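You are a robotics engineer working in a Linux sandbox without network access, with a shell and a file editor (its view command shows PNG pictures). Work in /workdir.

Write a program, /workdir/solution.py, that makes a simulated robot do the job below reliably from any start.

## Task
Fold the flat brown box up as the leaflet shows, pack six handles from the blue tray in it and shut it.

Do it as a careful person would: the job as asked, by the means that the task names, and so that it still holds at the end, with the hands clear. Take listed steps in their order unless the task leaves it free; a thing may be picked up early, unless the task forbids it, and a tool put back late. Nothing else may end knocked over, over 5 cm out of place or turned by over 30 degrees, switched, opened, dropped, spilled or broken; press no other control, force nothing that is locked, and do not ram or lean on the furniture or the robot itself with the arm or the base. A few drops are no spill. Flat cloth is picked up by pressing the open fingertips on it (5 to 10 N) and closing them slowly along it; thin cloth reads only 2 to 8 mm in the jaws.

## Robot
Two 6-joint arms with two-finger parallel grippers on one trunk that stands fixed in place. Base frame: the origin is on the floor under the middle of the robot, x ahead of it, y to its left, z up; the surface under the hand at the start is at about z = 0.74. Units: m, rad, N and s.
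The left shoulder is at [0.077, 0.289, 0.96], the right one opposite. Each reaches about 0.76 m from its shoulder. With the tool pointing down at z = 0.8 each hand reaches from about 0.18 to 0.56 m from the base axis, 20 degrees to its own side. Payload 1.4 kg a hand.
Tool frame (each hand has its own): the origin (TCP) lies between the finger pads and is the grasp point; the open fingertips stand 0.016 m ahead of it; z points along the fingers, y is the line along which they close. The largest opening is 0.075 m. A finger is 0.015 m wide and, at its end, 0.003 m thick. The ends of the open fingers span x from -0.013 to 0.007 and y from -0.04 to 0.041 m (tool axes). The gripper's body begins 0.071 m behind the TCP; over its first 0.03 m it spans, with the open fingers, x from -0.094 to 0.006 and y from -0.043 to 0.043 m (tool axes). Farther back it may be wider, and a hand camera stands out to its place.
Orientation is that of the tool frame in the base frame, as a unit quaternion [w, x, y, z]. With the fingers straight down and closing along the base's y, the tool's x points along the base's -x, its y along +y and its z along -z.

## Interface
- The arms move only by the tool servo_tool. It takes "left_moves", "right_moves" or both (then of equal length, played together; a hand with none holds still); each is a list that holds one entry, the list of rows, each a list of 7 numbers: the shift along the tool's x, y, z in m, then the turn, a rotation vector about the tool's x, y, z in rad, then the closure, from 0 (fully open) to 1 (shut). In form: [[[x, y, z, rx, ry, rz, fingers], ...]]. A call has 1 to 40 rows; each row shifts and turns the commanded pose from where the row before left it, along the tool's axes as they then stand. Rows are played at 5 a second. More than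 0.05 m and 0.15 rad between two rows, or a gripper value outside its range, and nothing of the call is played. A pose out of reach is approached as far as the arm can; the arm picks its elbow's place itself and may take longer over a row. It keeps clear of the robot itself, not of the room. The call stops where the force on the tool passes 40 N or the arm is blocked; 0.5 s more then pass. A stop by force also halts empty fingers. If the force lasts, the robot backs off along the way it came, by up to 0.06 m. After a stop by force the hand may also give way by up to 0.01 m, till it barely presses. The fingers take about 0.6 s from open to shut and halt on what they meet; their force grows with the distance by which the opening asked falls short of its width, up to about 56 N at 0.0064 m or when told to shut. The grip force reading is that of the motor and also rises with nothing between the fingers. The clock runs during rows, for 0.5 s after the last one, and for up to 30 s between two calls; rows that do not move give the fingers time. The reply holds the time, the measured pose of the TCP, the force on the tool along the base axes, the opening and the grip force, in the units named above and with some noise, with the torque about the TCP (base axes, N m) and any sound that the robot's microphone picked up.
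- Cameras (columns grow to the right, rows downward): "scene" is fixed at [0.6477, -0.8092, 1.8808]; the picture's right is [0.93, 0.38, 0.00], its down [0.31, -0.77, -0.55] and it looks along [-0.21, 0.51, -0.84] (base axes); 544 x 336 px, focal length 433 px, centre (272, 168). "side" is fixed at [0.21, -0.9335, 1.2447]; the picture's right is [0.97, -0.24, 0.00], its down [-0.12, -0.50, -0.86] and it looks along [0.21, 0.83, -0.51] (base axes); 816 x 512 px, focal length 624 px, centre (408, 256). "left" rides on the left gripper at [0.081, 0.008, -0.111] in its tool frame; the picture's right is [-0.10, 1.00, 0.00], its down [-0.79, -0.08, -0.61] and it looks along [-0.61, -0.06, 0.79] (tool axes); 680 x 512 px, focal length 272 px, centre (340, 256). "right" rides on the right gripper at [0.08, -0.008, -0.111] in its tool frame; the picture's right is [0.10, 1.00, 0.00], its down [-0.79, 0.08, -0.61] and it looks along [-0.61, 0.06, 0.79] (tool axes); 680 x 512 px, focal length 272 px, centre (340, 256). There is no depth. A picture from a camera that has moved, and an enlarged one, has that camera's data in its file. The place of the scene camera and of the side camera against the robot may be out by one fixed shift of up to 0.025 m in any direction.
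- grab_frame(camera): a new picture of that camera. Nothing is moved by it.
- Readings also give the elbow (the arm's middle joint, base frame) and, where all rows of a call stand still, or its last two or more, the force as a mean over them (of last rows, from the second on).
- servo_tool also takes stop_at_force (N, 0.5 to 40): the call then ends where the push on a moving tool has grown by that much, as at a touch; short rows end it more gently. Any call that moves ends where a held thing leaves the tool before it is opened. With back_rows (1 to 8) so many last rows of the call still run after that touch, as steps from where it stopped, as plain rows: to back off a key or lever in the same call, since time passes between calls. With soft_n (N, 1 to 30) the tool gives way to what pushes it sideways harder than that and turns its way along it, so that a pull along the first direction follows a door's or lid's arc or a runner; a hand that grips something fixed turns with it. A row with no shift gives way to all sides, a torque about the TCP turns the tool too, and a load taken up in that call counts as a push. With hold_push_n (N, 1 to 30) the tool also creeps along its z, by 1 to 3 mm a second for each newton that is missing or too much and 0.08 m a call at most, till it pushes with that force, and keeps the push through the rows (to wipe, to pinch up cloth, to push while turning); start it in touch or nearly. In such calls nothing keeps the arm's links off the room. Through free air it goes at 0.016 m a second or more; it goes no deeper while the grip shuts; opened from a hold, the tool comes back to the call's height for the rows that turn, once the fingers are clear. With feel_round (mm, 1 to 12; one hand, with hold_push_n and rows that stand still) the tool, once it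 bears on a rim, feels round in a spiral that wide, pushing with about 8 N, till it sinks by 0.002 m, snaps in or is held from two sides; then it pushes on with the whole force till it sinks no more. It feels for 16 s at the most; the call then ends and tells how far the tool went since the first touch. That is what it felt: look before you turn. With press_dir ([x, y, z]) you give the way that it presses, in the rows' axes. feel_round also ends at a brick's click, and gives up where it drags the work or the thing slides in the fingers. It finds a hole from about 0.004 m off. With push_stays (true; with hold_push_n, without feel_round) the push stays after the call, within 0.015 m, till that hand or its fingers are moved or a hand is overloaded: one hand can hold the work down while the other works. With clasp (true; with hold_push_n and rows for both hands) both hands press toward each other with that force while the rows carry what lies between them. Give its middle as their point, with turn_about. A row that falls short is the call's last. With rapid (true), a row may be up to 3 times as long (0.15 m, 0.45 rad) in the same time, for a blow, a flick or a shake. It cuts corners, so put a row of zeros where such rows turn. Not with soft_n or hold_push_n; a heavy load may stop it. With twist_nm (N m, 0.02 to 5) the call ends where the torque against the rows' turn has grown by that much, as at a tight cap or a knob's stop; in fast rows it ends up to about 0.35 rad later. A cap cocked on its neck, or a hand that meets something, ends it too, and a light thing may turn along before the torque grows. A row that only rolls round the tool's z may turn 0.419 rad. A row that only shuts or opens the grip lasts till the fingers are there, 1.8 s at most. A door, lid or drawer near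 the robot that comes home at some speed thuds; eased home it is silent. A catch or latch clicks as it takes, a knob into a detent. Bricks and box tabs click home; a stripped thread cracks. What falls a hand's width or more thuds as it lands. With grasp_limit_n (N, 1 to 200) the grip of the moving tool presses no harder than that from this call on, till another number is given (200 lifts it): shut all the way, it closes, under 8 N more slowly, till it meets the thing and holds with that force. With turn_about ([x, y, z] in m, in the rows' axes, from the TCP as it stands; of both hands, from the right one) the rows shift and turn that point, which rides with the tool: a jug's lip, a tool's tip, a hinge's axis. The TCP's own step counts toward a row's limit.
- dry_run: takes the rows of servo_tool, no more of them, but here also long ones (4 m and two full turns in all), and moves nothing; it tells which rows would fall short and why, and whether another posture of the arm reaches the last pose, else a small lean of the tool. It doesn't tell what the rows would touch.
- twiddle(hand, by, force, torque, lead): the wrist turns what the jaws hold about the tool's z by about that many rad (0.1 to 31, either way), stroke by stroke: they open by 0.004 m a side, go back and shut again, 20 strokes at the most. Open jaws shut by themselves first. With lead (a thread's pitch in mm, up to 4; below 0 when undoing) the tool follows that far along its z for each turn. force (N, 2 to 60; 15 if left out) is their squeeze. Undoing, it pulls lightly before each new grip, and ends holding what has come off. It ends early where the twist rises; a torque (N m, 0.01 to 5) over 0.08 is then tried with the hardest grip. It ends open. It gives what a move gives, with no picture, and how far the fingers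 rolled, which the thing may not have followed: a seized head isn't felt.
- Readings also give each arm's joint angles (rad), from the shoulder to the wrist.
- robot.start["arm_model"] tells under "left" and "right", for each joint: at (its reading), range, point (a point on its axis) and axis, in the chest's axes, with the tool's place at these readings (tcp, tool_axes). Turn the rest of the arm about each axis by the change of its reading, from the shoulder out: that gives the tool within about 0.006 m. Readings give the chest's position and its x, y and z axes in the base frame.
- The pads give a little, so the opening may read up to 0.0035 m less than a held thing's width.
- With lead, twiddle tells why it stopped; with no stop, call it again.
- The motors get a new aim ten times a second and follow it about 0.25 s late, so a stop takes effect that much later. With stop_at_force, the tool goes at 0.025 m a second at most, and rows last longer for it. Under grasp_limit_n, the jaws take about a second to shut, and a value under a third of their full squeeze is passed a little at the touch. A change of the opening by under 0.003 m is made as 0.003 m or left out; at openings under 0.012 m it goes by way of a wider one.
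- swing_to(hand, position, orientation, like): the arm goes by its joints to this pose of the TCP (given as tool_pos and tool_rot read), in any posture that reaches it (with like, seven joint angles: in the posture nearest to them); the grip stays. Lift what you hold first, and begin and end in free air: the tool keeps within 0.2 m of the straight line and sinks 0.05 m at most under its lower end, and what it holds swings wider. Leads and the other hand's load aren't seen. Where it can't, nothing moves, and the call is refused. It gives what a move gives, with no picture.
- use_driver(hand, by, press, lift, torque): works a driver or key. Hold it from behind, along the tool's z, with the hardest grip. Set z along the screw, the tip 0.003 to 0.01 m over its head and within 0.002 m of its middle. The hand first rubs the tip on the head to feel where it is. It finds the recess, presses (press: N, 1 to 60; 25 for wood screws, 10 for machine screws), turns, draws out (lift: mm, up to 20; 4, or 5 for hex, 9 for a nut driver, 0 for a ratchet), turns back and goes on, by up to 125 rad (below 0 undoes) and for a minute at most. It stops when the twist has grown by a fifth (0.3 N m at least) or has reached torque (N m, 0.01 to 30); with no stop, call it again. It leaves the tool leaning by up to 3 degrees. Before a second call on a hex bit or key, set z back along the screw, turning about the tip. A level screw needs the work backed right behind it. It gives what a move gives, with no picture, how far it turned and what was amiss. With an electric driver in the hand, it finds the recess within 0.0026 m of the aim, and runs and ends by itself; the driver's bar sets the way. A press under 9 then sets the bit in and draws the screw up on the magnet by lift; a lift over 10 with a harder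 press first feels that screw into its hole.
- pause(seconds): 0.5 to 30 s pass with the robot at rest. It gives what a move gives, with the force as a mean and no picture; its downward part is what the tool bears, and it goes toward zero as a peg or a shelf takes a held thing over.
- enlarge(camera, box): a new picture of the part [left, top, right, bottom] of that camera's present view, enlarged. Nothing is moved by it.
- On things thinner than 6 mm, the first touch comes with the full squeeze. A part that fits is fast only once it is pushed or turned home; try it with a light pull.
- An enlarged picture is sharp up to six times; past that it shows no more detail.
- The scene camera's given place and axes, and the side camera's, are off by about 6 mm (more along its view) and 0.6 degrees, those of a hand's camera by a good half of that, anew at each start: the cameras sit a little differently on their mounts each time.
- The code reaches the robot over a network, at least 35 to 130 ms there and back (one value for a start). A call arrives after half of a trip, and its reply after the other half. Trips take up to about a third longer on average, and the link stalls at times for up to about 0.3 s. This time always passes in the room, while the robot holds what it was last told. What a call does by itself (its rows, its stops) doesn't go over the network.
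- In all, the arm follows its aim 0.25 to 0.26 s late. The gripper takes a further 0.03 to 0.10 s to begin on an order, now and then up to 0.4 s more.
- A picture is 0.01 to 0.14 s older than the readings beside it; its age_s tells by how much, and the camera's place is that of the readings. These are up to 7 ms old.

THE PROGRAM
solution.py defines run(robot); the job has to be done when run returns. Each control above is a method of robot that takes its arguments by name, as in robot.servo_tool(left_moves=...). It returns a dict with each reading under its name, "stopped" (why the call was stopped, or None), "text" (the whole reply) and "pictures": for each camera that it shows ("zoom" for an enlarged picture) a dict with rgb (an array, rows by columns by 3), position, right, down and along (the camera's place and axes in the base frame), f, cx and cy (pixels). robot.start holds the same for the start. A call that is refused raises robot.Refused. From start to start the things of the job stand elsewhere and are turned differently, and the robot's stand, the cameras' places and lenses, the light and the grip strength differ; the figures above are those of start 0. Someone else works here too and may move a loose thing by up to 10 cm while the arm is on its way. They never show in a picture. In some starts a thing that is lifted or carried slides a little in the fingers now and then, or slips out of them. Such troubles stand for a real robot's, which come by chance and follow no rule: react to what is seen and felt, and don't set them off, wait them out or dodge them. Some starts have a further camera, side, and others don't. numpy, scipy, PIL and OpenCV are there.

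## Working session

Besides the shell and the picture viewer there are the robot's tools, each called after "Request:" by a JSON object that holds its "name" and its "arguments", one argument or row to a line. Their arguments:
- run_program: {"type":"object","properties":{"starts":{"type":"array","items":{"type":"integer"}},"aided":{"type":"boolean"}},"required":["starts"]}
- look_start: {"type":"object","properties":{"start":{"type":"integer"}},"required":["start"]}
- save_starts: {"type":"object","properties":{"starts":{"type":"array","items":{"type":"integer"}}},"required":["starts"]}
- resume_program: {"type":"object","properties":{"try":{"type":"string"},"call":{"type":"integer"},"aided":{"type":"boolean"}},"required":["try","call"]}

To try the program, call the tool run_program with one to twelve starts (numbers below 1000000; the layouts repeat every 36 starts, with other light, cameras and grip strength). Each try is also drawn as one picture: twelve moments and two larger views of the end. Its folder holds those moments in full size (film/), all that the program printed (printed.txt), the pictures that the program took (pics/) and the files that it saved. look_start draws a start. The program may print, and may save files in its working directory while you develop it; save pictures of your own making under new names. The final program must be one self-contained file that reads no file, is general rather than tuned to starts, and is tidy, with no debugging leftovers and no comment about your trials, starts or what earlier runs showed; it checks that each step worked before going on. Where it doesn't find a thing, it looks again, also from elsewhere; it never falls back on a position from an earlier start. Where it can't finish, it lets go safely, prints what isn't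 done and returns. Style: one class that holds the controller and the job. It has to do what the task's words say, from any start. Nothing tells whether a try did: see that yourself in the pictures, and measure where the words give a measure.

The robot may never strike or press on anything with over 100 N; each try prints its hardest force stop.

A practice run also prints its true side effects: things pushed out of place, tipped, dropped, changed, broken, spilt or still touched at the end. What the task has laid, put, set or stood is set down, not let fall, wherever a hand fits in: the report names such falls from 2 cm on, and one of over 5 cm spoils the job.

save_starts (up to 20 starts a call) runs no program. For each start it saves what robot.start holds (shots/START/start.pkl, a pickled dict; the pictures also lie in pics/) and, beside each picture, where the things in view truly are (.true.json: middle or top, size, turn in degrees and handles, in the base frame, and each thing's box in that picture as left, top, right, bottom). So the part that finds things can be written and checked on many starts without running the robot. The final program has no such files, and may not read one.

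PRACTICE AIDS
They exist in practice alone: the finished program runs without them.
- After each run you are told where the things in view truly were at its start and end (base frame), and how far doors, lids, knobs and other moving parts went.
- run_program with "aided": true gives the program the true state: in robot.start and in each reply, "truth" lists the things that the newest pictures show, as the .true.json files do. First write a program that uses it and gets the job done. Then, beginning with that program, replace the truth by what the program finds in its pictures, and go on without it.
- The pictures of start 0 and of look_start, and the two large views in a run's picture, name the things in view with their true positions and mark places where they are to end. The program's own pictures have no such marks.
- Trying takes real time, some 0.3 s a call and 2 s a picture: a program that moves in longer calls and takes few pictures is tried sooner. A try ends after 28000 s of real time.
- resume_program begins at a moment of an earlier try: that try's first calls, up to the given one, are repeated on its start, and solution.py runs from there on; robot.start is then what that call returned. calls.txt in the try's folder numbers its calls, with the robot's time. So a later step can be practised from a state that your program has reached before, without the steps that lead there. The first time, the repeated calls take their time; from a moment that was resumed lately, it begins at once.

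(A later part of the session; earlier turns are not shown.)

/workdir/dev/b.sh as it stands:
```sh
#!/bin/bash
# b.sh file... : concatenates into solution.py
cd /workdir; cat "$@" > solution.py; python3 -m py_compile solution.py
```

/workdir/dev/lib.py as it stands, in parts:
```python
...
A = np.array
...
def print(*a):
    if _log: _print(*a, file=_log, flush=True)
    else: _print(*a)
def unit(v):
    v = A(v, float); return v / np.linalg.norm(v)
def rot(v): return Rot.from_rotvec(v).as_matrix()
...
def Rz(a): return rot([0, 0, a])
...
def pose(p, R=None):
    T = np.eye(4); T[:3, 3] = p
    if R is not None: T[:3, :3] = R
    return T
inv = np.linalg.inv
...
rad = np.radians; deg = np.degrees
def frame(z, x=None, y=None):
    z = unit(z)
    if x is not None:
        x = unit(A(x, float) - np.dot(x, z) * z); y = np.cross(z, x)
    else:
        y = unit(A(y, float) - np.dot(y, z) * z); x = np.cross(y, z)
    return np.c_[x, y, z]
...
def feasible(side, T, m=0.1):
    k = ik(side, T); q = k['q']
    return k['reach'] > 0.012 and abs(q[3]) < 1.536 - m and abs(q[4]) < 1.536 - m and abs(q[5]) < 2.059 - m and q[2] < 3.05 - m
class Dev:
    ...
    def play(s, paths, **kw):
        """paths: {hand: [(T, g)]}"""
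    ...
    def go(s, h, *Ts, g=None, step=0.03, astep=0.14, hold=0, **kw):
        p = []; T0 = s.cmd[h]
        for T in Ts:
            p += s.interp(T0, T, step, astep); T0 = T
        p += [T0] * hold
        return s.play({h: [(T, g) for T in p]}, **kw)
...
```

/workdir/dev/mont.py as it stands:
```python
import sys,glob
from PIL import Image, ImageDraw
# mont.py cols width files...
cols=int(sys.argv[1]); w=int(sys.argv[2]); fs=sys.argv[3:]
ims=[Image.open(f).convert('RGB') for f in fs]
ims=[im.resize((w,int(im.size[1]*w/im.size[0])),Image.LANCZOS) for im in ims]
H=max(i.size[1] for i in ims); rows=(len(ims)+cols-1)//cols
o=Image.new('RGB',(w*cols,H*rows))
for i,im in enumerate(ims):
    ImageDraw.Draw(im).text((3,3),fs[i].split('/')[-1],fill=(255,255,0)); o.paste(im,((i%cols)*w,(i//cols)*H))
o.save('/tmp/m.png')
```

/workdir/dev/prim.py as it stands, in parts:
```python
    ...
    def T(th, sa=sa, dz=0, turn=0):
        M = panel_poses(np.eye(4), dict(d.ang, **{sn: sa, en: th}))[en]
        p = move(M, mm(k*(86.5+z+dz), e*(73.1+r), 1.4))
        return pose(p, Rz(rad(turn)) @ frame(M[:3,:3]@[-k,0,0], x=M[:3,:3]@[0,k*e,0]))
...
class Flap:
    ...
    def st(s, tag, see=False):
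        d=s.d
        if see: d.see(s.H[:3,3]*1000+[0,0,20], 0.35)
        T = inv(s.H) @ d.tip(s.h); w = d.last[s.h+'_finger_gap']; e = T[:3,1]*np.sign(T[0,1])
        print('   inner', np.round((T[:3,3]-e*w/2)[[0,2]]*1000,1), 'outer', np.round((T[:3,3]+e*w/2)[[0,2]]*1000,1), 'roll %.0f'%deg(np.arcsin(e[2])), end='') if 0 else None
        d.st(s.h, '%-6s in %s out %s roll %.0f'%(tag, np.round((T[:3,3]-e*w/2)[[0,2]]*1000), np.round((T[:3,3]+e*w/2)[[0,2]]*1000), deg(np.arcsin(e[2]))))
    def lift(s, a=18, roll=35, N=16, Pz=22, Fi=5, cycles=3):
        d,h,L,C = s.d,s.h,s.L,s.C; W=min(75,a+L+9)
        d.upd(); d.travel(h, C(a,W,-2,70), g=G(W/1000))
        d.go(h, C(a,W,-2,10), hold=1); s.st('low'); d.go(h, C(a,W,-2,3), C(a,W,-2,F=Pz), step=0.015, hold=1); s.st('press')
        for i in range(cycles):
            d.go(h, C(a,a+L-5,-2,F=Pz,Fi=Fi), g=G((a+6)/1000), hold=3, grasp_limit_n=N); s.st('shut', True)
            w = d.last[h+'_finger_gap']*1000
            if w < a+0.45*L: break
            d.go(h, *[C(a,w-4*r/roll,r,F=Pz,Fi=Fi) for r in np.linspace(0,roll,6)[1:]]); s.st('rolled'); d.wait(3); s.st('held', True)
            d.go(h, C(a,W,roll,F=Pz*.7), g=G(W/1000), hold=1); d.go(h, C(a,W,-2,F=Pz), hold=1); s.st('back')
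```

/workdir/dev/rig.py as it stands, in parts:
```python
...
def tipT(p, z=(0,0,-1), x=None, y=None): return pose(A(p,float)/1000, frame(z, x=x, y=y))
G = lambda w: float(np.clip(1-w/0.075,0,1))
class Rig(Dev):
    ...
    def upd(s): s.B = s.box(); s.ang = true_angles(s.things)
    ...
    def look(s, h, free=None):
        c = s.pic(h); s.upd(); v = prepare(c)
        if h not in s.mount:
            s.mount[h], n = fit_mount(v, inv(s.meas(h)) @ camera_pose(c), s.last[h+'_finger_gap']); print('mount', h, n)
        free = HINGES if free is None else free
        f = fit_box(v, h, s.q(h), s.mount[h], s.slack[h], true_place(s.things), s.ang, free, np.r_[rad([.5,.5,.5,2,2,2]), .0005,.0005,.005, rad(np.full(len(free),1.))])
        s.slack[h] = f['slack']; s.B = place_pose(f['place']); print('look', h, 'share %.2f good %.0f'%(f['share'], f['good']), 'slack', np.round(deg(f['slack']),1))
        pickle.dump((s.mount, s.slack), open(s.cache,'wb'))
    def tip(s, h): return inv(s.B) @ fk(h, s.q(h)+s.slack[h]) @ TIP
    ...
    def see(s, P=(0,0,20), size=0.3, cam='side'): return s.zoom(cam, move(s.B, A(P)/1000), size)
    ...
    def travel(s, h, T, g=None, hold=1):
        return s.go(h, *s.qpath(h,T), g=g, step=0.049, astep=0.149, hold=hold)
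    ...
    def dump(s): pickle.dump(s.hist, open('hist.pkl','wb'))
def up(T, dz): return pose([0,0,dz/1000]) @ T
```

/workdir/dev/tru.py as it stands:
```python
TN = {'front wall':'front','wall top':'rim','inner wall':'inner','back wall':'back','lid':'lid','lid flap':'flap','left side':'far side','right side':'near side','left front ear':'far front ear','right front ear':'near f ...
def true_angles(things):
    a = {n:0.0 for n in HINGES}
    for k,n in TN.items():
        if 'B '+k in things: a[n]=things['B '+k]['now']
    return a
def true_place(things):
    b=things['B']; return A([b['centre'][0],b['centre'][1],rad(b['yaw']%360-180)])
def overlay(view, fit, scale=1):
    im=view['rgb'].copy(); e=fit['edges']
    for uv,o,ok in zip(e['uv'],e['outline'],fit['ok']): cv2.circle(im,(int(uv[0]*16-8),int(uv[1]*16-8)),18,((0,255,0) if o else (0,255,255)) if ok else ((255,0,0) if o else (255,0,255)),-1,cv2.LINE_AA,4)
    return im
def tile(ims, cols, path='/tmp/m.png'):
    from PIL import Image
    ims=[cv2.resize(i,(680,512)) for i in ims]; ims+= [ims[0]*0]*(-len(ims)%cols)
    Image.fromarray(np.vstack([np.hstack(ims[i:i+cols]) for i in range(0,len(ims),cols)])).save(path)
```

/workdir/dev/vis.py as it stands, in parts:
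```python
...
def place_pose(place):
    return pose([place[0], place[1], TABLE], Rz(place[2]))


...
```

Request:
{"name": "resume_program", "arguments": {
  "try": "020_start12",
  "call": 132,
  "aided": true
}}

```text
start 12: the program ran to its end; ended at 287 s after 48 calls; force stops 0; side effects: flat box roll is still touched; flat box inner is still touched; picture: runs/021_start12/film.png
truly, at the start (base frame, m): flat brown box middle [0.395, -0.096, 0.741], turned -176.0 degrees; handle middle [0.409, 0.228, 0.757], turned -89.0 degrees; flat brown box inside top [0.395, -0.097, 0.743], turned -176.0 degrees; handle middle [0.579, 0.219, 0.757], turned -85.0 degrees; handle middle [0.405, 0.156, 0.757], turned -99.0 degrees; handle middle [0.49, 0.152, 0.757], turned -88.0 degrees; handle middle [0.494, 0.224, 0.757], turned -96.0 degrees; handle middle [0.575, 0.147, 0.757], turned -95.0 degrees; flat brown box right front ear middle [0.278, 0.0, 0.741], turned to -0.0 degrees (shut 90.0, open 0.0); flat brown box right side middle [0.284, -0.103, 0.741], turned to 0.0 degrees (shut 90.0, open 0.0); flat brown box front wall middle [0.388, 0.005, 0.741], turned to -0.0 degrees (shut 90.0, open 0.0); flat brown box wall top middle [0.386, 0.032, 0.741], turned to -0.0 degrees (shut 90.0, open 0.0); flat brown box inner wall middle [0.385, 0.059, 0.741], turned to 0.0 degrees (shut 90.0, open 0.0); blue tray middle [0.492, 0.187, 0.746], turned -93.0 degrees; flat brown box right back ear middle [0.291, -0.203, 0.741], turned to 0.0 degrees (shut 90.0, open 0.0); flat brown box back wall middle [0.401, -0.196, 0.741], turned to -0.0 degrees (shut 90.0, open 0.0)
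truly, at the end (base frame, m): flat brown box middle [0.421, -0.144, 0.742], turned 176.0 degrees; handle middle [0.409, 0.228, 0.757], turned -89.0 degrees; flat brown box inside top [0.421, -0.146, 0.744], turned 176.0 degrees; handle middle [0.579, 0.219, 0.757], turned -85.0 degrees; handle middle [0.405, 0.156, 0.757], turned -99.0 degrees; handle middle [0.49, 0.152, 0.757], turned -88.0 degrees; handle middle [0.494, 0.224, 0.757], turned -96.0 degrees; handle middle [0.575, 0.147, 0.757], turned -95.0 degrees; flat brown box inner wall middle [0.432, 0.009, 0.749], turned to 20.8 degrees (shut 90.0, open 0.0); flat brown box wall top middle [0.43, -0.017, 0.741], turned to 0.3 degrees (shut 90.0, open 0.0); flat brown box front wall middle [0.428, -0.044, 0.742], turned to -1.8 degrees (shut 90.0, open 0.0); flat brown box right front ear middle [0.366, -0.067, 0.77], turned to 89.1 degrees (shut 90.0, open 0.0); flat brown box left front ear middle [0.527, -0.05, 0.764], turned to -7.2 degrees (shut 90.0, open 0.0); blue tray middle [0.492, 0.187, 0.746], turned -93.0 degrees; flat brown box left side middle [0.516, -0.151, 0.765], turned to 68.2 degrees (shut 90.0, open 0.0); flat brown box right side middle [0.332, -0.138, 0.766], turned to 83.3 degrees (shut 90.0, open 0.0)
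truly, parts that move: flat brown box right front ear turns from 90 (shut) to 0 (open) degrees: -0 at the start, -0.6 to 154 on the way, 89.1 at the end; flat brown box right side turns from 90 (shut) to 0 (open) degrees: 0 at the start, 0 to 88.7 on the way, 83.3 at the end; flat brown box front wall turns from 90 (shut) to 0 (open) degrees: -0 at the start, -1.8 to 0.5 on the way, -1.8 at the end; flat brown box wall top turns from 90 (shut) to 0 (open) degrees: -0 at the start, -0.1 to 17.5 on the way, 0.3 at the end; flat brown box inner wall turns from 90 (shut) to 0 (open) degrees: 0 at the start, -0.1 to 49.3 on the way, 20.8 at the end; flat brown box right back ear turns from 90 (shut) to 0 (open) degrees: 0 at the start, 0 to 154.5 on the way, 89.8 at the end; flat brown box back wall turns from 90 (shut) to 0 (open) degrees: -0 at the start, -0.1 to 0.9 on the way, -0 at the end; flat brown box left side turns from 90 (shut) to 0 (open) degrees: 84.1 at the start, 68.2 to 88.3 on the way, 68.2 at the end
```

```bash
cd /workdir; cat > dev/last.sh <<'E'
#!/bin/bash
# last.sh cols width [pattern] ; montage only of pictures newer than the resume point
cd /workdir; R=$(ls -d runs/* | tail -1); echo $R; tail -1 $R/calls.txt; cat $R/log.txt; python3 dev/mont.py ${1:-4} ${2:-450} $(ls $R/pics/${3:-*zoom}.png | tail -${4:-40})
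E
dev/last.sh 4 450
```

```text
runs/021_start12
180 287.3 s servo_tool
turn 0 [np.True_, np.True_, np.True_, np.True_, np.True_, np.True_]
   err r mm [3.1 2.  3. ] dq [ 0.19 -0.49 -0.19 -0.06  0.04  0.27]
pinch    r t211 tip [ -86.  -109.9   25.1] z [ 0.13  0.01 -0.99] F [0. 0. 0.] gap 2.0 g 50 box [0.425, -0.101, 0.742] 176.0 0 fs=85 ffe=-7 fbe=87 ns=82 nfe=89
held     r t222 tip [-71.1 -39.2  26.4] z [ 0.03  0.   -1.  ] F [ 1.  1. 12.] gap 2.0 g 50 box [0.424, -0.1, 0.741] 177.0 0 fs=85 ffe=-7 fbe=87 ns=88 nfe=89 nbe=154
away     r t229 tip [-51.6 -73.   79.5] z [ 0.04  0.   -1.  ] F [-1. -1. -1.] gap 25.2 g 0 box [0.424, -0.1, 0.742] 177.0 0 fs=85 ffe=-7 fbe=87 ns=84 nfe=89 nbe=90
turn 40 [np.False_, np.False_, np.False_, np.False_, np.False_, np.False_]
INFEASIBLE right [ 0.5024  1.3706  0.2415  1.6218 -0.0145  1.5612] 6.591783241471916e-08
   err r mm [-34.7 -23.3   1.5] dq [-0.13 -2.41  3.45 -1.77 -0.05 -0.29]
pinch    r t234 tip [56.3 87.1 17.9] z [-0.07 -0.06 -1.  ] F [ 1.  0. -0.] gap 0.0 g 28 box [0.424, -0.1, 0.742] 177.0 0 fs=76 ffe=-7 fbe=87 ns=84 nfe=89 nbe=90
held     r t245 tip [54.4 50.5  3.5] z [-0.08  0.05 -1.  ] F [-1.  2.  6.] gap 0.0 g 28 box [0.422, -0.123, 0.742] 176.0 0 fs=68 ffe=-7 fbe=87 ns=83 nfe=89 nbe=90
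away     r t252 tip [37.7 62.7 75.2] z [-0.03  0.   -1.  ] F [-2. -1.  1.] gap 25.2 g 0 box [0.422, -0.123, 0.742] 176.0 0 fs=68 ffe=-7 fbe=87 ns=83 nfe=89 nbe=90
calls 16
INFEASIBLE right [ 0.6638  1.3674  0.2415  1.5568 -0.0273  0.7519] 6.591783230369685e-08
low    in [-14.  14.] out [61. 12.] roll -2 r t255 tip [ -0.3 147.9  12.6] z [ 0.01 -0.03 -1.  ] F [ 0.  1. -0.] gap 74.8 g 0 box [0.422, -0.123, 0.742] 176.0 0 fs=68 ffe=-7 fbe=87 ns=83 nfe=89 nbe=90
press  in [-13.   2.] out [62. -0.] roll -1 r t257 tip [  1.  149.2   0.8] z [ 0.01 -0.02 -1.  ] F [ 0.  1. 20.] gap 74.8 g 0 box [0.422, -0.123, 0.742] 176.0 0 fs=68 ffe=-7 fbe=87 ns=83 nfe=89 nbe=90
shut   in [-16.   1.] out [51. -1.] roll -2 r t258 tip [  1.6 142.5  -0.1] z [ 0.02 -0.04 -1.  ] F [-2.  4. 20.] gap 67.0 g 14 box [0.422, -0.123, 0.742] 176.0 0 fs=68 ffe=-7 fbe=87 ns=83 nfe=89 nbe=90
rolled in [-16.  -1.] out [33. 31.] roll 33 r t260 tip [ -0.6 133.   14.9] z [ 0.    0.55 -0.84] F [-1.  6. 20.] gap 59.2 g 7 box [0.422, -0.123, 0.742] 176.0 0 rim=18 inner=33 fs=68 ffe=-7 fbe=87 ns=83 nfe=89 nbe=90
held   in [-12.  -0.] out [ 6. 11.] roll 32 r t264 tip [  1.3 121.9   5.2] z [ 0.01  0.52 -0.85] F [ 1.  5. 18.] gap 21.8 g 0 box [0.422, -0.126, 0.742] 176.0 0 rim=3 inner=11 fs=68 ffe=-7 fbe=87 ns=83 nfe=89 nbe=90
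back   in [-8.  1.] out [67.  1.] roll -0 r t267 tip [  0.5 153.9   1.4] z [-0. -0. -1.] F [-3. -2. 21.] gap 75.1 g 0 box [0.422, -0.127, 0.742] 176.0 0 rim=3 inner=11 fs=68 ffe=-7 fbe=87 ns=83 nfe=89 nbe=90
shut   in [-11.   1.] out [47. -0.] roll -1 r t269 tip [  2.3 142.5   0.6] z [ 0.01 -0.02 -1.  ] F [-0.  5. 21.] gap 58.5 g 14 box [0.422, -0.127, 0.742] 176.0 0 rim=3 inner=11 fs=68 ffe=-7 fbe=87 ns=83 nfe=89 nbe=90
rolled in [-12.  -1.] out [29. 26.] roll 34 r t270 tip [  0.6 133.4  12.3] z [ 0.01  0.56 -0.83] F [ 1.  9. 20.] gap 49.0 g 7 box [0.422, -0.129, 0.742] 176.0 0 rim=13 inner=44 fs=68 ffe=-7 fbe=87 ns=83 nfe=89 nbe=90
held   in [-11.  -0.] out [23. 23.] roll 34 r t274 tip [  1.4 130.8  11.2] z [ 0.01  0.56 -0.83] F [-0.  6. 18.] gap 41.8 g 14 box [0.42, -0.139, 0.742] 175.0 0 rim=7 inner=44 fs=68 ffe=-7 fbe=87 ns=83 nfe=89 nbe=90
back   in [-7.  2.] out [67.  2.] roll 0 r t277 tip [  1.7 154.8   1.6] z [-0.  0. -1.] F [-2. -0. 19.] gap 74.8 g 0 box [0.42, -0.141, 0.742] 176.0 0 front=-2 inner=18 fs=68 ffe=-7 fbe=87 ns=83 nfe=89 nbe=90
shut   in [-11.   1.] out [40. -0.] roll -2 r t279 tip [  3.3 139.5   0.4] z [ 0.   -0.03 -1.  ] F [-1.  5. 20.] gap 50.7 g 0 box [0.42, -0.141, 0.742] 176.0 0 front=-2 inner=18 fs=68 ffe=-7 fbe=87 ns=83 nfe=89 nbe=90
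rolled in [-14.  -1.] out [20. 21.] roll 33 r t281 tip [  0.9 127.5  10. ] z [ 0.01  0.55 -0.84] F [-0.  8. 19.] gap 41.1 g 13 box [0.42, -0.141, 0.742] 176.0 0 rim=5 inner=49 fs=68 ffe=-7 fbe=87 ns=83 nfe=89 nbe=90
held   in [-14.  -1.] out [20. 21.] roll 33 r t284 tip [  1.  127.4   9.8] z [ 0.01  0.55 -0.84] F [ 0.  7. 19.] gap 41.1 g 13 box [0.42, -0.141, 0.742] 176.0 0 rim=5 inner=49 fs=68 ffe=-7 fbe=87 ns=83 nfe=89 nbe=90
back   in [-10.   1.] out [65.  1.] roll -0 r t287 tip [  1.7 151.9   1. ] z [ 0.   -0.01 -1.  ] F [ 0.  0. 21.] gap 75.1 g 0 box [0.421, -0.144, 0.742] 176.0 0 front=-2 inner=21 fs=68 ffe=-7 fbe=87 ns=83 nfe=89 nbe=90
```

View /tmp/m.png

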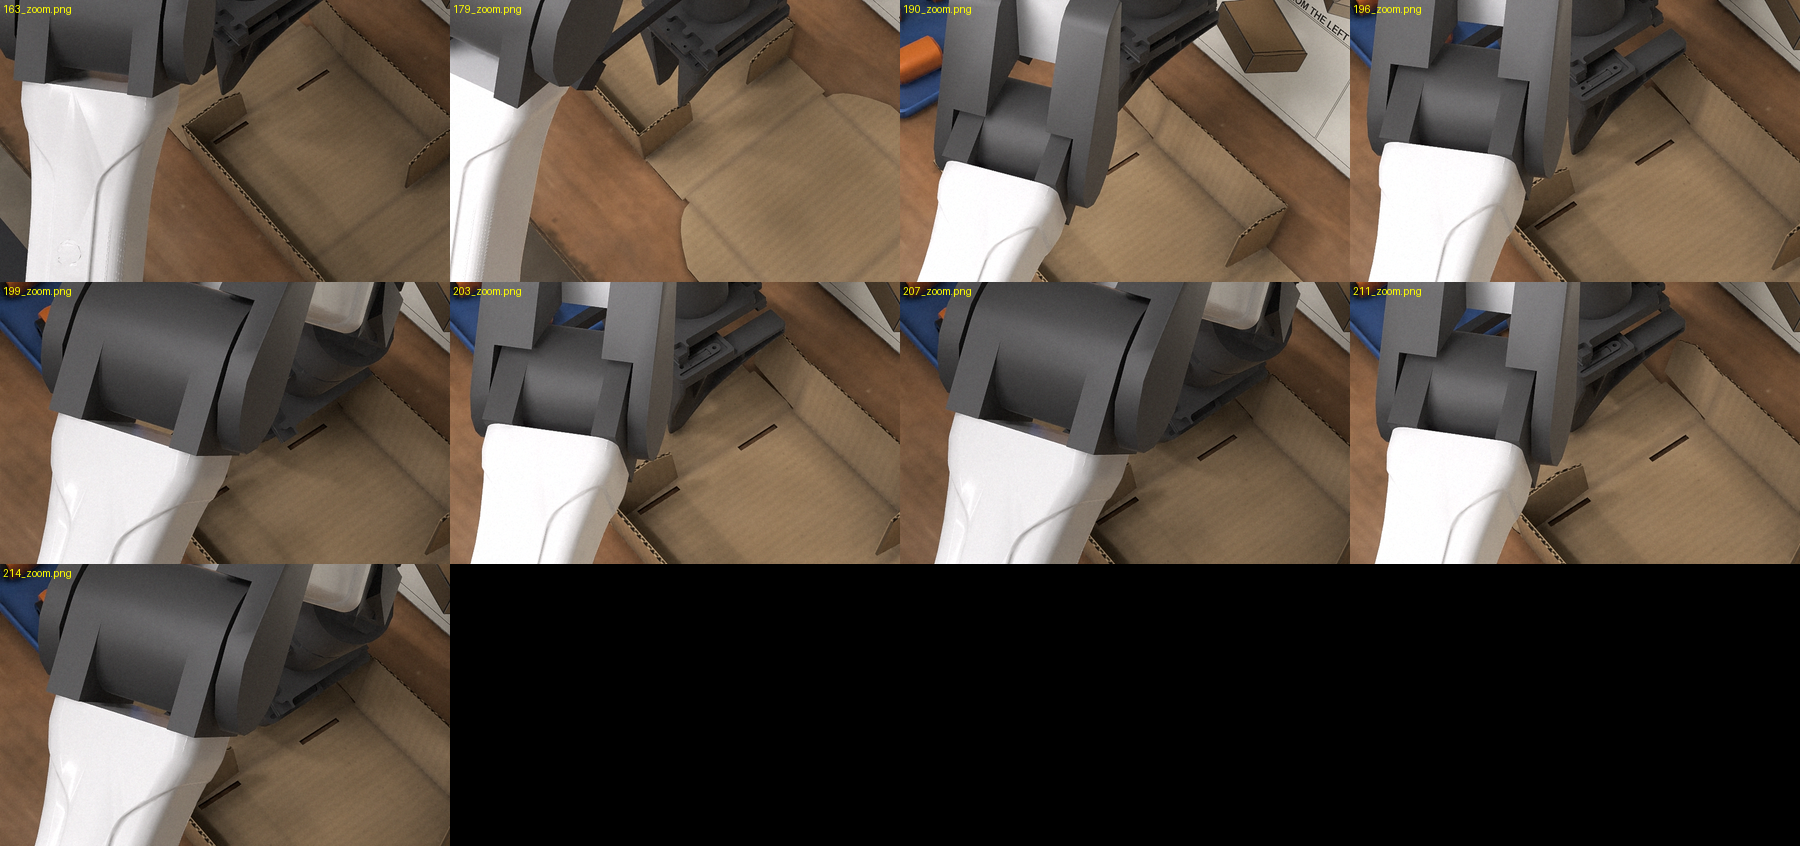

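```bash
cd /workdir/dev; cat > reach.py <<'E'
from lib import *
import itertools
def mm(*a): return A(a,float)/1000
TIPi = pose([0,0,-0.016])
def flapT(H,sg,al,a,w,roll,z):
    r=rad(roll); e=A([np.cos(r),0,np.sin(r)]); R=rot([0,-r,0])@rot([rad(al),0,0])@frame([0,0,-1],x=[0,sg,0])
    return H@pose((A([-a,0,z])+e*w/2)/1000,R)@TIPi
def flap(H, vs, top=35, als=(0,-12,12)):
    return [[flapT(H@pose(mm(0,v,0)),sg,al,*p) for p in ((15,75,-4,20),(15,60,top,3),(40,75,15,45),(40,25,top,3))] for v in vs for sg in (1,-1) for al in als]
def ear(k,e):
    out=[]
    for th,dz in ((10,30),(45,0),(90,30),(155,0)):
        R=Rz(rad(th)*k*e); out.append(pose(mm(k*87,e*73,24+dz)+R@mm(0,e*38,0), R@frame([0,0,-1],x=[0,k*e,0]))@TIPi)
    return [out]
def Hf(u,v,a): return pose(mm(u,v,0),Rz(rad(a)))
OPS = {'F':flap(Hf(86.5,0,0),(-45,0,45)),'N':flap(Hf(-86.5,0,180),(-45,0,45),33),'E':ear(1,1),'e':ear(-1,1),'B':ear(1,-1),'b':ear(-1,-1),
 'I':flap(Hf(0,124.7,90),(0,),45,(0,-15,15)),
 'R':[[flapT(Hf(0,76.5,90),sg,al,*p) for p in ((8,46,-42,62),(40,45,-13,46),(33,35,0,22),(8,10,0,10))] for sg in (1,-1) for al in (0,-15,15,-25,25)],
 'W':flap(Hf(82,-205,0),(-20,20),35),'w':flap(Hf(-82,-205,180),(-20,20),33),'L':flap(Hf(0,-267,-90),(0,),40,(0,-15,15))}
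if __name__=='__main__':
  for yaw in (-20,0,20):
    print('yaw',yaw, '   x=',' '.join('%-7.2f'%x for x in np.arange(0.34,0.53,0.02)))
    for y in np.arange(-0.05,-0.33,-0.04):
        row=[]
        for x in np.arange(0.34,0.53,0.02):
            B=pose([x,y,0.74],Rz(rad(yaw)))
            row.append('%-7s'%(''.join(n for n,alts in OPS.items() if not any(all(feasible('right',B@T,0.07) for T in alt) for alt in alts)) or '.'))
        print('y %.2f      '%y,' '.join(row))
E
time python3 reach.py
```

```text
yaw -20    x= 0.34    0.36    0.38    0.40    0.42    0.44    0.46    0.48    0.50    0.52   
y -0.05       EebR    EebR    EebR    EebIR   EebIR   EebIR   FEebIR  FEebIR  FNEeBbIR FNEeBbIR
y -0.09       EebR    EebR    EebR    EebR    EebR    EebIR   EebIR   FEebIR  FEebIR  FNEeBbIR
y -0.13       EebR    EebR    EebR    EeR     EeR     EeIR    EIR     FEeIR   FEeIR   FNEeBIR
y -0.17       Ee      EeR     ER      ER      ER      ER      EIR     EIR     EeIR    FNEeBIR
y -0.21       E       E       E       ER      ER      ER      ER      ER      EIR     FEeBIRW
y -0.25       .       .       .       .       .       .       ER      ER      FER     FEBIRWw
y -0.29       .       .       .       .       .       .       .       E       FERW    FNEBIRWw
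y -0.33       .       .       .       .       .       .       .       FEW     FNEBWw  FNEBRWw
yaw 0    x= 0.34    0.36    0.38    0.40    0.42    0.44    0.46    0.48    0.50    0.52   
y -0.05       ER      ER      ER      EIR     EIR     EIR     FNEeBIR FNEeBIRWw FNEeBIRWw FNEeBIRWw
y -0.09       ER      ER      ER      ER      ER      ER      FEIRW   FNEBIRWw FNEeBIRWw FNEeBIRWw
y -0.13       .       .       .       .       .       ER      FERW    FNEBRWw FNEBIRWw FNEeBIRWw
y -0.17       .       .       .       .       .       .       FE      FNEBWw  FNEBRWw FNEBIRWw
y -0.21       .       .       .       .       .       .       FE      FNEWw   FNEBWw  FNEBWw 
y -0.25       .       .       .       .       .       .       F       FNEWw   FNEBWw  FNEBWw 
y -0.29       .       .       .       .       .       .       FW      FNEBWw  FNEBWw  FNEBWwL
y -0.33       .       .       .       .       .       w       FWw     FNBWw   FNEBWwL FNEBWwL
yaw 20    x= 0.34    0.36    0.38    0.40    0.42    0.44    0.46    0.48    0.50    0.52   
y -0.05       .       .       E       FEW     FNEBWw  FNEBWw  FNEBRWw FNEBIRWw FNEeBIRWwL FNEeBIRWwL
y -0.09       .       .       .       .       FEW     FNEBWw  FNEBWw  FNEBWw  FNEBWwL FNEBIWwL
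y -0.13       .       .       .       .       .       FEWw    FNEBWw  FNEBWw  FNEBWwL FNEBWwL
y -0.17       .       .       .       .       .       FW      FNEBWw  FNEBWwL FNEBWwL FNEBWwL
y -0.21       .       .       .       .       .       Ww      FWwL    FNEBWwL FNEBWwL FNEBWwL
y -0.25       .       .       .       .       W       WwL     WwL     FBWwL   FNEBWwL FNEBWwL
y -0.29       .       .       .       W       WL      WwL     WwL     FBWwL   FBWwL   FNEBWwL
y -0.33       .       .       .       WL      WwL     WwL     BWwL    BWwL    FBWwL   FNEBWwL
real	0m7.530s
user	0m7.559s
sys	0m0.104s
```

```bash
cd /workdir; sed -n '140,150p' runs/021_start12/calls.txt; python3 - <<'E'
s=open('dev/prim.py').read()
s=s[:s.index('    def lift(')]
s+='''    def lift(s, a=16, rolls=(25,40,40,40), N=15, Pz=27, Fi=2):
        d,h,L,C = s.d,s.h,s.L,s.C; W=min(75,a+L+9); r0=-3.5
        d.upd(); d.travel(h, C(a,W,r0,45), g=G(W/1000))
        d.go(h, C(a,W,r0,10), hold=1); s.st('low'); d.go(h, C(a,W,r0,3), C(a,W,r0,F=Pz), step=0.015, hold=1); s.st('press')
        for i,roll in enumerate(rolls):
            d.go(h, C(a,a+L-3,r0,F=Pz,Fi=Fi), g=G((a+6)/1000), hold=3, grasp_limit_n=N); s.st('shut', True)
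            w = d.last[h+'_finger_gap']*1000
            if w < a+0.45*L: break
            d.go(h, *[C(a,w-6*r/roll,r,F=Pz,Fi=Fi) for r in np.linspace(0,roll,12)[1:]], hold=0 if i==0 else 12); s.st('rolled', True)
            d.go(h, C(a,W,roll,F=Pz*.7), g=G(W/1000), hold=1); d.go(h, C(a,W,r0,F=Pz), hold=1); s.st('back')
def drag(d, goal, P=8, at=(0,0)):
    h='right'; d.upd(); B0=d.B.copy(); T=tipT([at[0],at[1],2.8], x=[-1,0,0]); p0=true_place(d.things)
    d.travel(h, d.C(h, up(T,70)), g=0); d.go(h, d.C(h, up(T,8)), hold=1); d.go(h, d.C(h,T,[0,0,-P]), hold=1); d.st(h,'press')
    held = d.tip(h); path=[]; way = unit(np.r_[A(goal[:2])-p0[:2],0]); n=int(np.linalg.norm(A(goal[:2])-p0[:2])/0.012)+2
    for t in np.linspace(0,1,n):
        d.B = place_pose(p0+(A(goal)-p0)*t); path.append(d.C(h,T,d.B[:3,:3].T@(way*0.3*P+[0,0,-P])))
    d.go(h,*path,hold=1); d.see(); d.st(h,'dragged'); E = d.B@d.tip(h)@inv(held); print('by tip', E[:2,3], deg(np.arctan2(E[1,0],E[0,0])))
    d.upd(); T=d.tip(h); d.go(h, d.C(h,T), d.C(h,up(T,60))); d.see(); d.st(h,'off'); d.upd()
'''
open('dev/prim.py','w').write(s)
E
cat > dev/f3.py <<'E'
def run(robot):
    d = Rig(robot); h='right'
    drag(d, [0.40,-0.19,rad(5)])
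    ear(d,1,1)
    f = Flap(d, pose(mm(0,124.7,0), Rz(np.pi/2)), 52, 1, ['rim','inner'])
    f.lift(); d.dump()
E
dev/b.sh dev/lib.py dev/vis.py dev/tru.py dev/rig.py dev/prim.py dev/f3.py
```

```text
140 225.8 s servo_tool
141 226.8 s servo_tool
142 227.8 s servo_tool
143 228.8 s servo_tool
144 228.9 s grab_frame
145 229.0 s grab_frame
146 229.1 s enlarge
147 231.4 s servo_tool
148 232.6 s servo_tool
149 234.4 s servo_tool
150 239.7 s servo_tool
```

Request:
{"name": "resume_program", "arguments": {
  "try": "021_start12",
  "call": 146,
  "aided": true
}}

```text
start 12: the program ran to its end; ended at 303 s after 48 calls; force stops 0; side effects: flat box front is still touched; flat box roll is still touched; picture: runs/022_start12/film.png
truly, at the start (base frame, m): flat brown box middle [0.395, -0.096, 0.741], turned -176.0 degrees; handle middle [0.409, 0.228, 0.757], turned -89.0 degrees; flat brown box inside top [0.395, -0.097, 0.743], turned -176.0 degrees; handle middle [0.579, 0.219, 0.757], turned -85.0 degrees; handle middle [0.405, 0.156, 0.757], turned -99.0 degrees; handle middle [0.49, 0.152, 0.757], turned -88.0 degrees; handle middle [0.494, 0.224, 0.757], turned -96.0 degrees; handle middle [0.575, 0.147, 0.757], turned -95.0 degrees; flat brown box right front ear middle [0.278, 0.0, 0.741], turned to -0.0 degrees (shut 90.0, open 0.0); flat brown box right side middle [0.284, -0.103, 0.741], turned to 0.0 degrees (shut 90.0, open 0.0); flat brown box front wall middle [0.388, 0.005, 0.741], turned to -0.0 degrees (shut 90.0, open 0.0); flat brown box wall top middle [0.386, 0.032, 0.741], turned to -0.0 degrees (shut 90.0, open 0.0); flat brown box inner wall middle [0.385, 0.059, 0.741], turned to 0.0 degrees (shut 90.0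, open 0.0); blue tray middle [0.492, 0.187, 0.746], turned -93.0 degrees; flat brown box right back ear middle [0.291, -0.203, 0.741], turned to 0.0 degrees (shut 90.0, open 0.0); flat brown box back wall middle [0.401, -0.196, 0.741], turned to -0.0 degrees (shut 90.0, open 0.0)
truly, at the end (base frame, m): flat brown box middle [0.461, -0.201, 0.742], turned -158.0 degrees; handle middle [0.409, 0.228, 0.757], turned -89.0 degrees; flat brown box inside top [0.461, -0.202, 0.743], turned -158.0 degrees; handle middle [0.579, 0.219, 0.757], turned -85.0 degrees; handle middle [0.405, 0.156, 0.757], turned -99.0 degrees; handle middle [0.49, 0.152, 0.757], turned -88.0 degrees; handle middle [0.494, 0.224, 0.757], turned -96.0 degrees; handle middle [0.575, 0.147, 0.757], turned -95.0 degrees; flat brown box inner wall middle [0.404, -0.062, 0.757], turned to 38.1 degrees (shut 90.0, open 0.0); flat brown box wall top middle [0.412, -0.082, 0.741], turned to 1.8 degrees (shut 90.0, open 0.0); flat brown box front wall middle [0.423, -0.107, 0.741], turned to -0.1 degrees (shut 90.0, open 0.0); flat brown box right front ear middle [0.377, -0.155, 0.769], turned to 89.0 degrees (shut 90.0, open 0.0); flat brown box left front ear middle [0.486, -0.096, 0.768], turned to 60.5 degrees (shut 90.0, open 0.0); flat brown box right side middle [0.378, -0.235, 0.766], turned to 82.9 degrees (shut 90.0, open 0.0); flat brown box left side middle [0.543, -0.167, 0.766], turned to 85.2 degrees (shut 90.0, open 0.0); flat brown box right back ear middle [0.431, -0.292, 0.769], turned to 89.5 degrees (shut 90.0, open 0.0)
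truly, parts that move: flat brown box right front ear turns from 90 (shut) to 0 (open) degrees: -0 at the start, -0 to 89.3 on the way, 89 at the end; flat brown box right side turns from 90 (shut) to 0 (open) degrees: 0 at the start, 0 to 88 on the way, 82.9 at the end; flat brown box front wall turns from 90 (shut) to 0 (open) degrees: -0 at the start, -0.2 to 0.5 on the way, -0.1 at the end; flat brown box wall top turns from 90 (shut) to 0 (open) degrees: -0 at the start, -0.1 to 6 on the way, 1.8 at the end; flat brown box inner wall turns from 90 (shut) to 0 (open) degrees: 0 at the start, -0.4 to 73.2 on the way, 38.1 at the end; flat brown box right back ear turns from 90 (shut) to 0 (open) degrees: 0 at the start, 0 to 154.5 on the way, 89.5 at the end; flat brown box back wall turns from 90 (shut) to 0 (open) degrees: -0 at the start, -0 to 0.3 on the way, 0 at the end; flat brown box left front ear turns from 90 (shut) to 0 (open) degrees: -6.6 at the start, -6.6 to 126.2 on the way, 60.5 at the end
```

```bash
cd /workdir; dev/last.sh 4 450 '*zoom' 8
```

```text
runs/022_start12
194 303.0 s servo_tool
press    r t233 tip [ 1.6 -1.1  2.3] z [ 0.01 -0.01 -1.  ] F [-1.  0.  8.] gap 74.5 g 0 box [0.424, -0.1, 0.741] 177.0 0 fs=85 ffe=-7 fbe=87 ns=84 nfe=89 nbe=90
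dragged  r t236 tip [ 3.6 -0.1  1.9] z [ 0.01 -0.01 -1.  ] F [2. 2. 5.] gap 74.8 g 0 box [0.408, -0.162, 0.741] 178.0 0 fs=84 ffe=-7 fbe=87 ns=83 nfe=89 nbe=90
by tip [ 0.402  -0.1888] 4.684249761847545
off      r t238 tip [ -2.9 -28.1  61.8] z [ 0.01 -0.01 -1.  ] F [ 0.  1. -2.] gap 75.1 g 0 box [0.407, -0.162, 0.741] 178.0 0 fs=84 ffe=-7 fbe=87 ns=83 nfe=89 nbe=90
turn 15 [np.False_, np.True_, np.True_, np.True_, np.True_, np.True_]
INFEASIBLE right [0.4097 1.2478 0.4453 1.5437 0.0162 1.8859] 0.0027024772372916672
   err r mm [ 1.1 -0.9 -3.3] dq [-0.09  0.59 -0.43 -0.1  -0.14  0.01]
pinch    r t244 tip [ 93.  111.5  22.5] z [-0.1  -0.02 -1.  ] F [ 1.  0. -0.] gap 2.0 g 39 box [0.418, -0.161, 0.742] 178.0 0 fs=85 ffe=8 fbe=87 ns=83 nfe=89 nbe=90
held     r t254 tip [77.8 45.1 21.1] z [-0.01  0.03 -1.  ] F [-0.  0. 10.] gap 2.4 g 39 box [0.454, -0.194, 0.742] -157.0 0 fs=88 ffe=126 fbe=87 ns=83 nfe=89 nbe=90
away     r t261 tip [53.7 73.2 78.1] z [-0.03 -0.   -1.  ] F [1. 1. 0.] gap 25.2 g 0 box [0.448, -0.197, 0.742] -155.0 0 fs=85 ffe=64 fbe=87 ns=83 nfe=89 nbe=90
low    in [-16.  14.] out [59. 10.] roll -3 r t264 tip [  3.7 146.5  12.3] z [ 0.01 -0.06 -1.  ] F [1. 1. 1.] gap 75.1 g 0 box [0.448, -0.197, 0.742] -155.0 0 fs=85 ffe=64 fbe=87 ns=83 nfe=89 nbe=90
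press  in [-12.   0.] out [63. -2.] roll -2 r t266 tip [  1.3 150.   -0.8] z [ 0.   -0.03 -1.  ] F [-3. -3. 25.] gap 74.8 g 0 box [0.451, -0.196, 0.742] -156.0 0 fs=90 ffe=64 fbe=87 ns=83 nfe=89 nbe=90
shut   in [-15.   1.] out [55. -2.] roll -2 r t268 tip [  1.8 145.   -0.7] z [-0.   -0.03 -1.  ] F [-2.  2. 25.] gap 69.7 g 10 box [0.45, -0.196, 0.742] -156.0 0 fs=90 ffe=64 fbe=87 ns=83 nfe=89 nbe=90
rolled in [-6.  2.] out [22. 14.] roll 22 r t271 tip [ -3.1 132.7   8.4] z [-0.01  0.38 -0.92] F [-7.  3. 24.] gap 30.9 g 0 box [0.451, -0.196, 0.742] -156.0 0 fs=92 ffe=66 fbe=87 ns=83 nfe=89 nbe=90
back   in [-4.  0.] out [70.  1.] roll 0 r t274 tip [ -0.4 157.5   0.8] z [-0.01  0.01 -1.  ] F [-1.  0. 25.] gap 74.5 g 0 box [0.451, -0.196, 0.742] -156.0 0 fs=85 ffe=65 fbe=87 ns=83 nfe=89 nbe=90
shut   in [-6.  0.] out [54. -1.] roll -2 r t275 tip [ -0.8 148.7  -0.5] z [-0.01 -0.03 -1.  ] F [-1.  3. 25.] gap 59.2 g 13 box [0.451, -0.196, 0.742] -156.0 0 fs=85 ffe=65 fbe=87 ns=83 nfe=89 nbe=90
rolled in [-3.  6.] out [13. 18.] roll 37 r t280 tip [-10.5 129.4  11.9] z [-0.05  0.6  -0.8 ] F [-7.  6. 26.] gap 20.4 g 0 box [0.452, -0.197, 0.742] -156.0 0 fs=92 ffe=69 fbe=87 ns=83 nfe=89 nbe=90
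back   in [-4.  0.] out [71.  0.] roll 0 r t284 tip [ -6.4 158.4   0.5] z [-0.03  0.   -1.  ] F [-1.  1. 25.] gap 74.8 g 0 box [0.454, -0.195, 0.742] -157.0 0 rim=2 fs=85 ffe=65 fbe=87 ns=83 nfe=89 nbe=90
shut   in [-5.  0.] out [54. -2.] roll -2 r t285 tip [ -6.8 149.2  -0.7] z [-0.03 -0.03 -1.  ] F [ 0.  3. 25.] gap 59.2 g 13 box [0.454, -0.195, 0.742] -157.0 0 rim=2 fs=85 ffe=65 fbe=87 ns=83 nfe=89 nbe=90
rolled in [-1. -0.] out [34. 31.] roll 41 r t290 tip [ -7.1 141.4  15.2] z [-0.03  0.66 -0.75] F [-2.  6. 23.] gap 46.2 g 10 box [0.454, -0.196, 0.742] -157.0 0 rim=6 inner=45 fs=85 ffe=53 fbe=87 ns=83 nfe=89 nbe=90
back   in [3. 0.] out [78.  3.] roll 2 r t293 tip [ -1.9 165.3   1.5] z [-0.01  0.03 -1.  ] F [-1.  0. 26.] gap 74.8 g 0 box [0.454, -0.196, 0.742] -157.0 0 inner=20 fs=84 ffe=59 fbe=87 ns=83 nfe=89 nbe=90
shut   in [2. 0.] out [57. -1.] roll -1 r t295 tip [  5.6 154.5  -0.2] z [ 0.01 -0.01 -1.  ] F [-1.  3. 26.] gap 54.7 g 0 box [0.454, -0.196, 0.742] -157.0 0 inner=20 fs=84 ffe=59 fbe=87 ns=83 nfe=89 nbe=90
rolled in [ 5. 11.] out [25. 29.] roll 41 r t300 tip [ -0.4 139.6  19.9] z [-0.01  0.65 -0.76] F [-1.  7. 26.] gap 27.2 g 11 box [0.455, -0.197, 0.742] -157.0 0 inner=73 fs=89 ffe=64 fbe=87 ns=83 nfe=89 nbe=90
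back   in [-3.  0.] out [72.  1.] roll 0 r t303 tip [  5.4 159.1   0.6] z [ 0.01  0.   -1.  ] F [-0.  0. 24.] gap 74.8 g 0 box [0.461, -0.201, 0.742] -158.0 0 rim=2 inner=38 fs=85 ffe=60 fbe=87 ns=83 nfe=89 nbe=90
```

```bash
cd /workdir; python3 - <<'E'
s=open('dev/prim.py').read()
a=s.index('    def lift('); b=s.index('def drag')
s=s[:a]+'''    def phi(s): return sum(s.d.ang[n] for n in s.names)
    def plant(s, a, W, r0, Pz, hover):
        d,h,C = s.d,s.h,s.C
        d.travel(h, C(a,W,r0,hover), g=G(W/1000), hold=0)
        d.go(h, C(a,W,r0,8), hold=1); d.go(h, C(a,W,r0,2), C(a,W,r0,F=Pz*.3), C(a,W,r0,F=Pz), step=0.015, hold=1); s.st('press')
    def leave(s, a, W, roll, r0, Pz, hover):
        d,h,C = s.d,s.h,s.C
        d.go(h, C(a,W,roll,F=Pz*.5), g=G(W/1000), hold=1); d.go(h, C(a,W,roll,8), C(a,W,r0,hover), hold=1); d.look(h); s.st('off')
    def cycle(s, a, roll, hold, N=13, Pz=28, Fi=2):
        d,h,L,C = s.d,s.h,s.L,s.C; f0=rad(s.phi()); r0=-3.5; w0=a+L*np.cos(f0); W=min(75,w0+9); z0=L*np.sin(f0)
        s.plant(a,W,r0,Pz,z0+15)
        d.go(h, C(a,w0,r0,F=Pz,Fi=Fi), g=G((w0-4)/1000), hold=2, grasp_limit_n=N); s.st('shut')
        w1 = d.last[h+'_finger_gap']*1000; path=[]
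        for r in np.linspace(r0,roll,int(roll/5)+2)[1:]:
            w = a*np.cos(rad(r))+np.sqrt(L*L-(z0+a*np.sin(rad(r-r0)))**2)+w1-w0
            path.append((C(a,w,r,F=Pz,Fi=Fi), G((w-4)/1000)))
        d.play({h: path+[path[-1]]*int(hold*5)}); s.st('rolled', True)
        s.leave(a,W,roll,r0,Pz,50)
    def squeeze(s, a, r0, roll, top, hold=4, N=30, Pz=28):
        d,h,L,C = s.d,s.h,s.L,s.C; f0=rad(s.phi())
        s.plant(a,75,r0,Pz,L*np.sin(f0)+10)
        def width(f, r):
            f, r = rad(f), rad(r)
            return a*np.cos(r)+L*np.cos(f-r)+1.4 if f-r<=np.pi/2 else (a*np.sin(f)+2.8)/np.sin(f-r)
        path=[]; f0=deg(f0)
        for t in np.linspace(0,1,16):
            r=r0+(roll-r0)*min(1,t*1.6); w=min(75,width(f0+(top-f0)*t,r)); path.append((C(a,w,r,F=Pz,Fi=2), G(w/1000)))
        d.play({h: path[:8]}, grasp_limit_n=N); s.st('half', True)
        d.play({h: path[8:]+[path[-1]]*int(hold*5)}); s.st('over', True)
        s.leave(a,75,roll*.7,r0,Pz,60)
    def fold(s):
        d=s.d; d.travel(s.h, s.C(16,75,0,50), g=0); d.look(s.h)
        s.cycle(17,25,0.4)
        for i in range(3):
            if s.phi()>30: break
            s.cycle(20,35,2.5)
        s.squeeze(70-s.L*np.cos(rad(s.phi())),0,35,122)
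        s.squeeze(min(55,(69-s.L*np.cos(rad(s.phi()-12)))/np.cos(rad(12))),12,33,145)
'''+s[b:]
open('dev/prim.py','w').write(s)
E
cat > dev/f3.py <<'E'
def Hf(u,v,a): return pose(mm(u,v,0), Rz(rad(a)))
def run(robot):
    d = Rig(robot); h='right'
    d.travel('left', d.park['left'])
    Flap(d, Hf(86.5,0,0), 48, -1, ['far side']).fold()
    Flap(d, Hf(-86.5,0,180), 48, 1, ['near side']).fold()
    d.dump()
E
dev/b.sh dev/lib.py dev/vis.py dev/tru.py dev/rig.py dev/prim.py dev/f3.py
```

```text
(no output)
```

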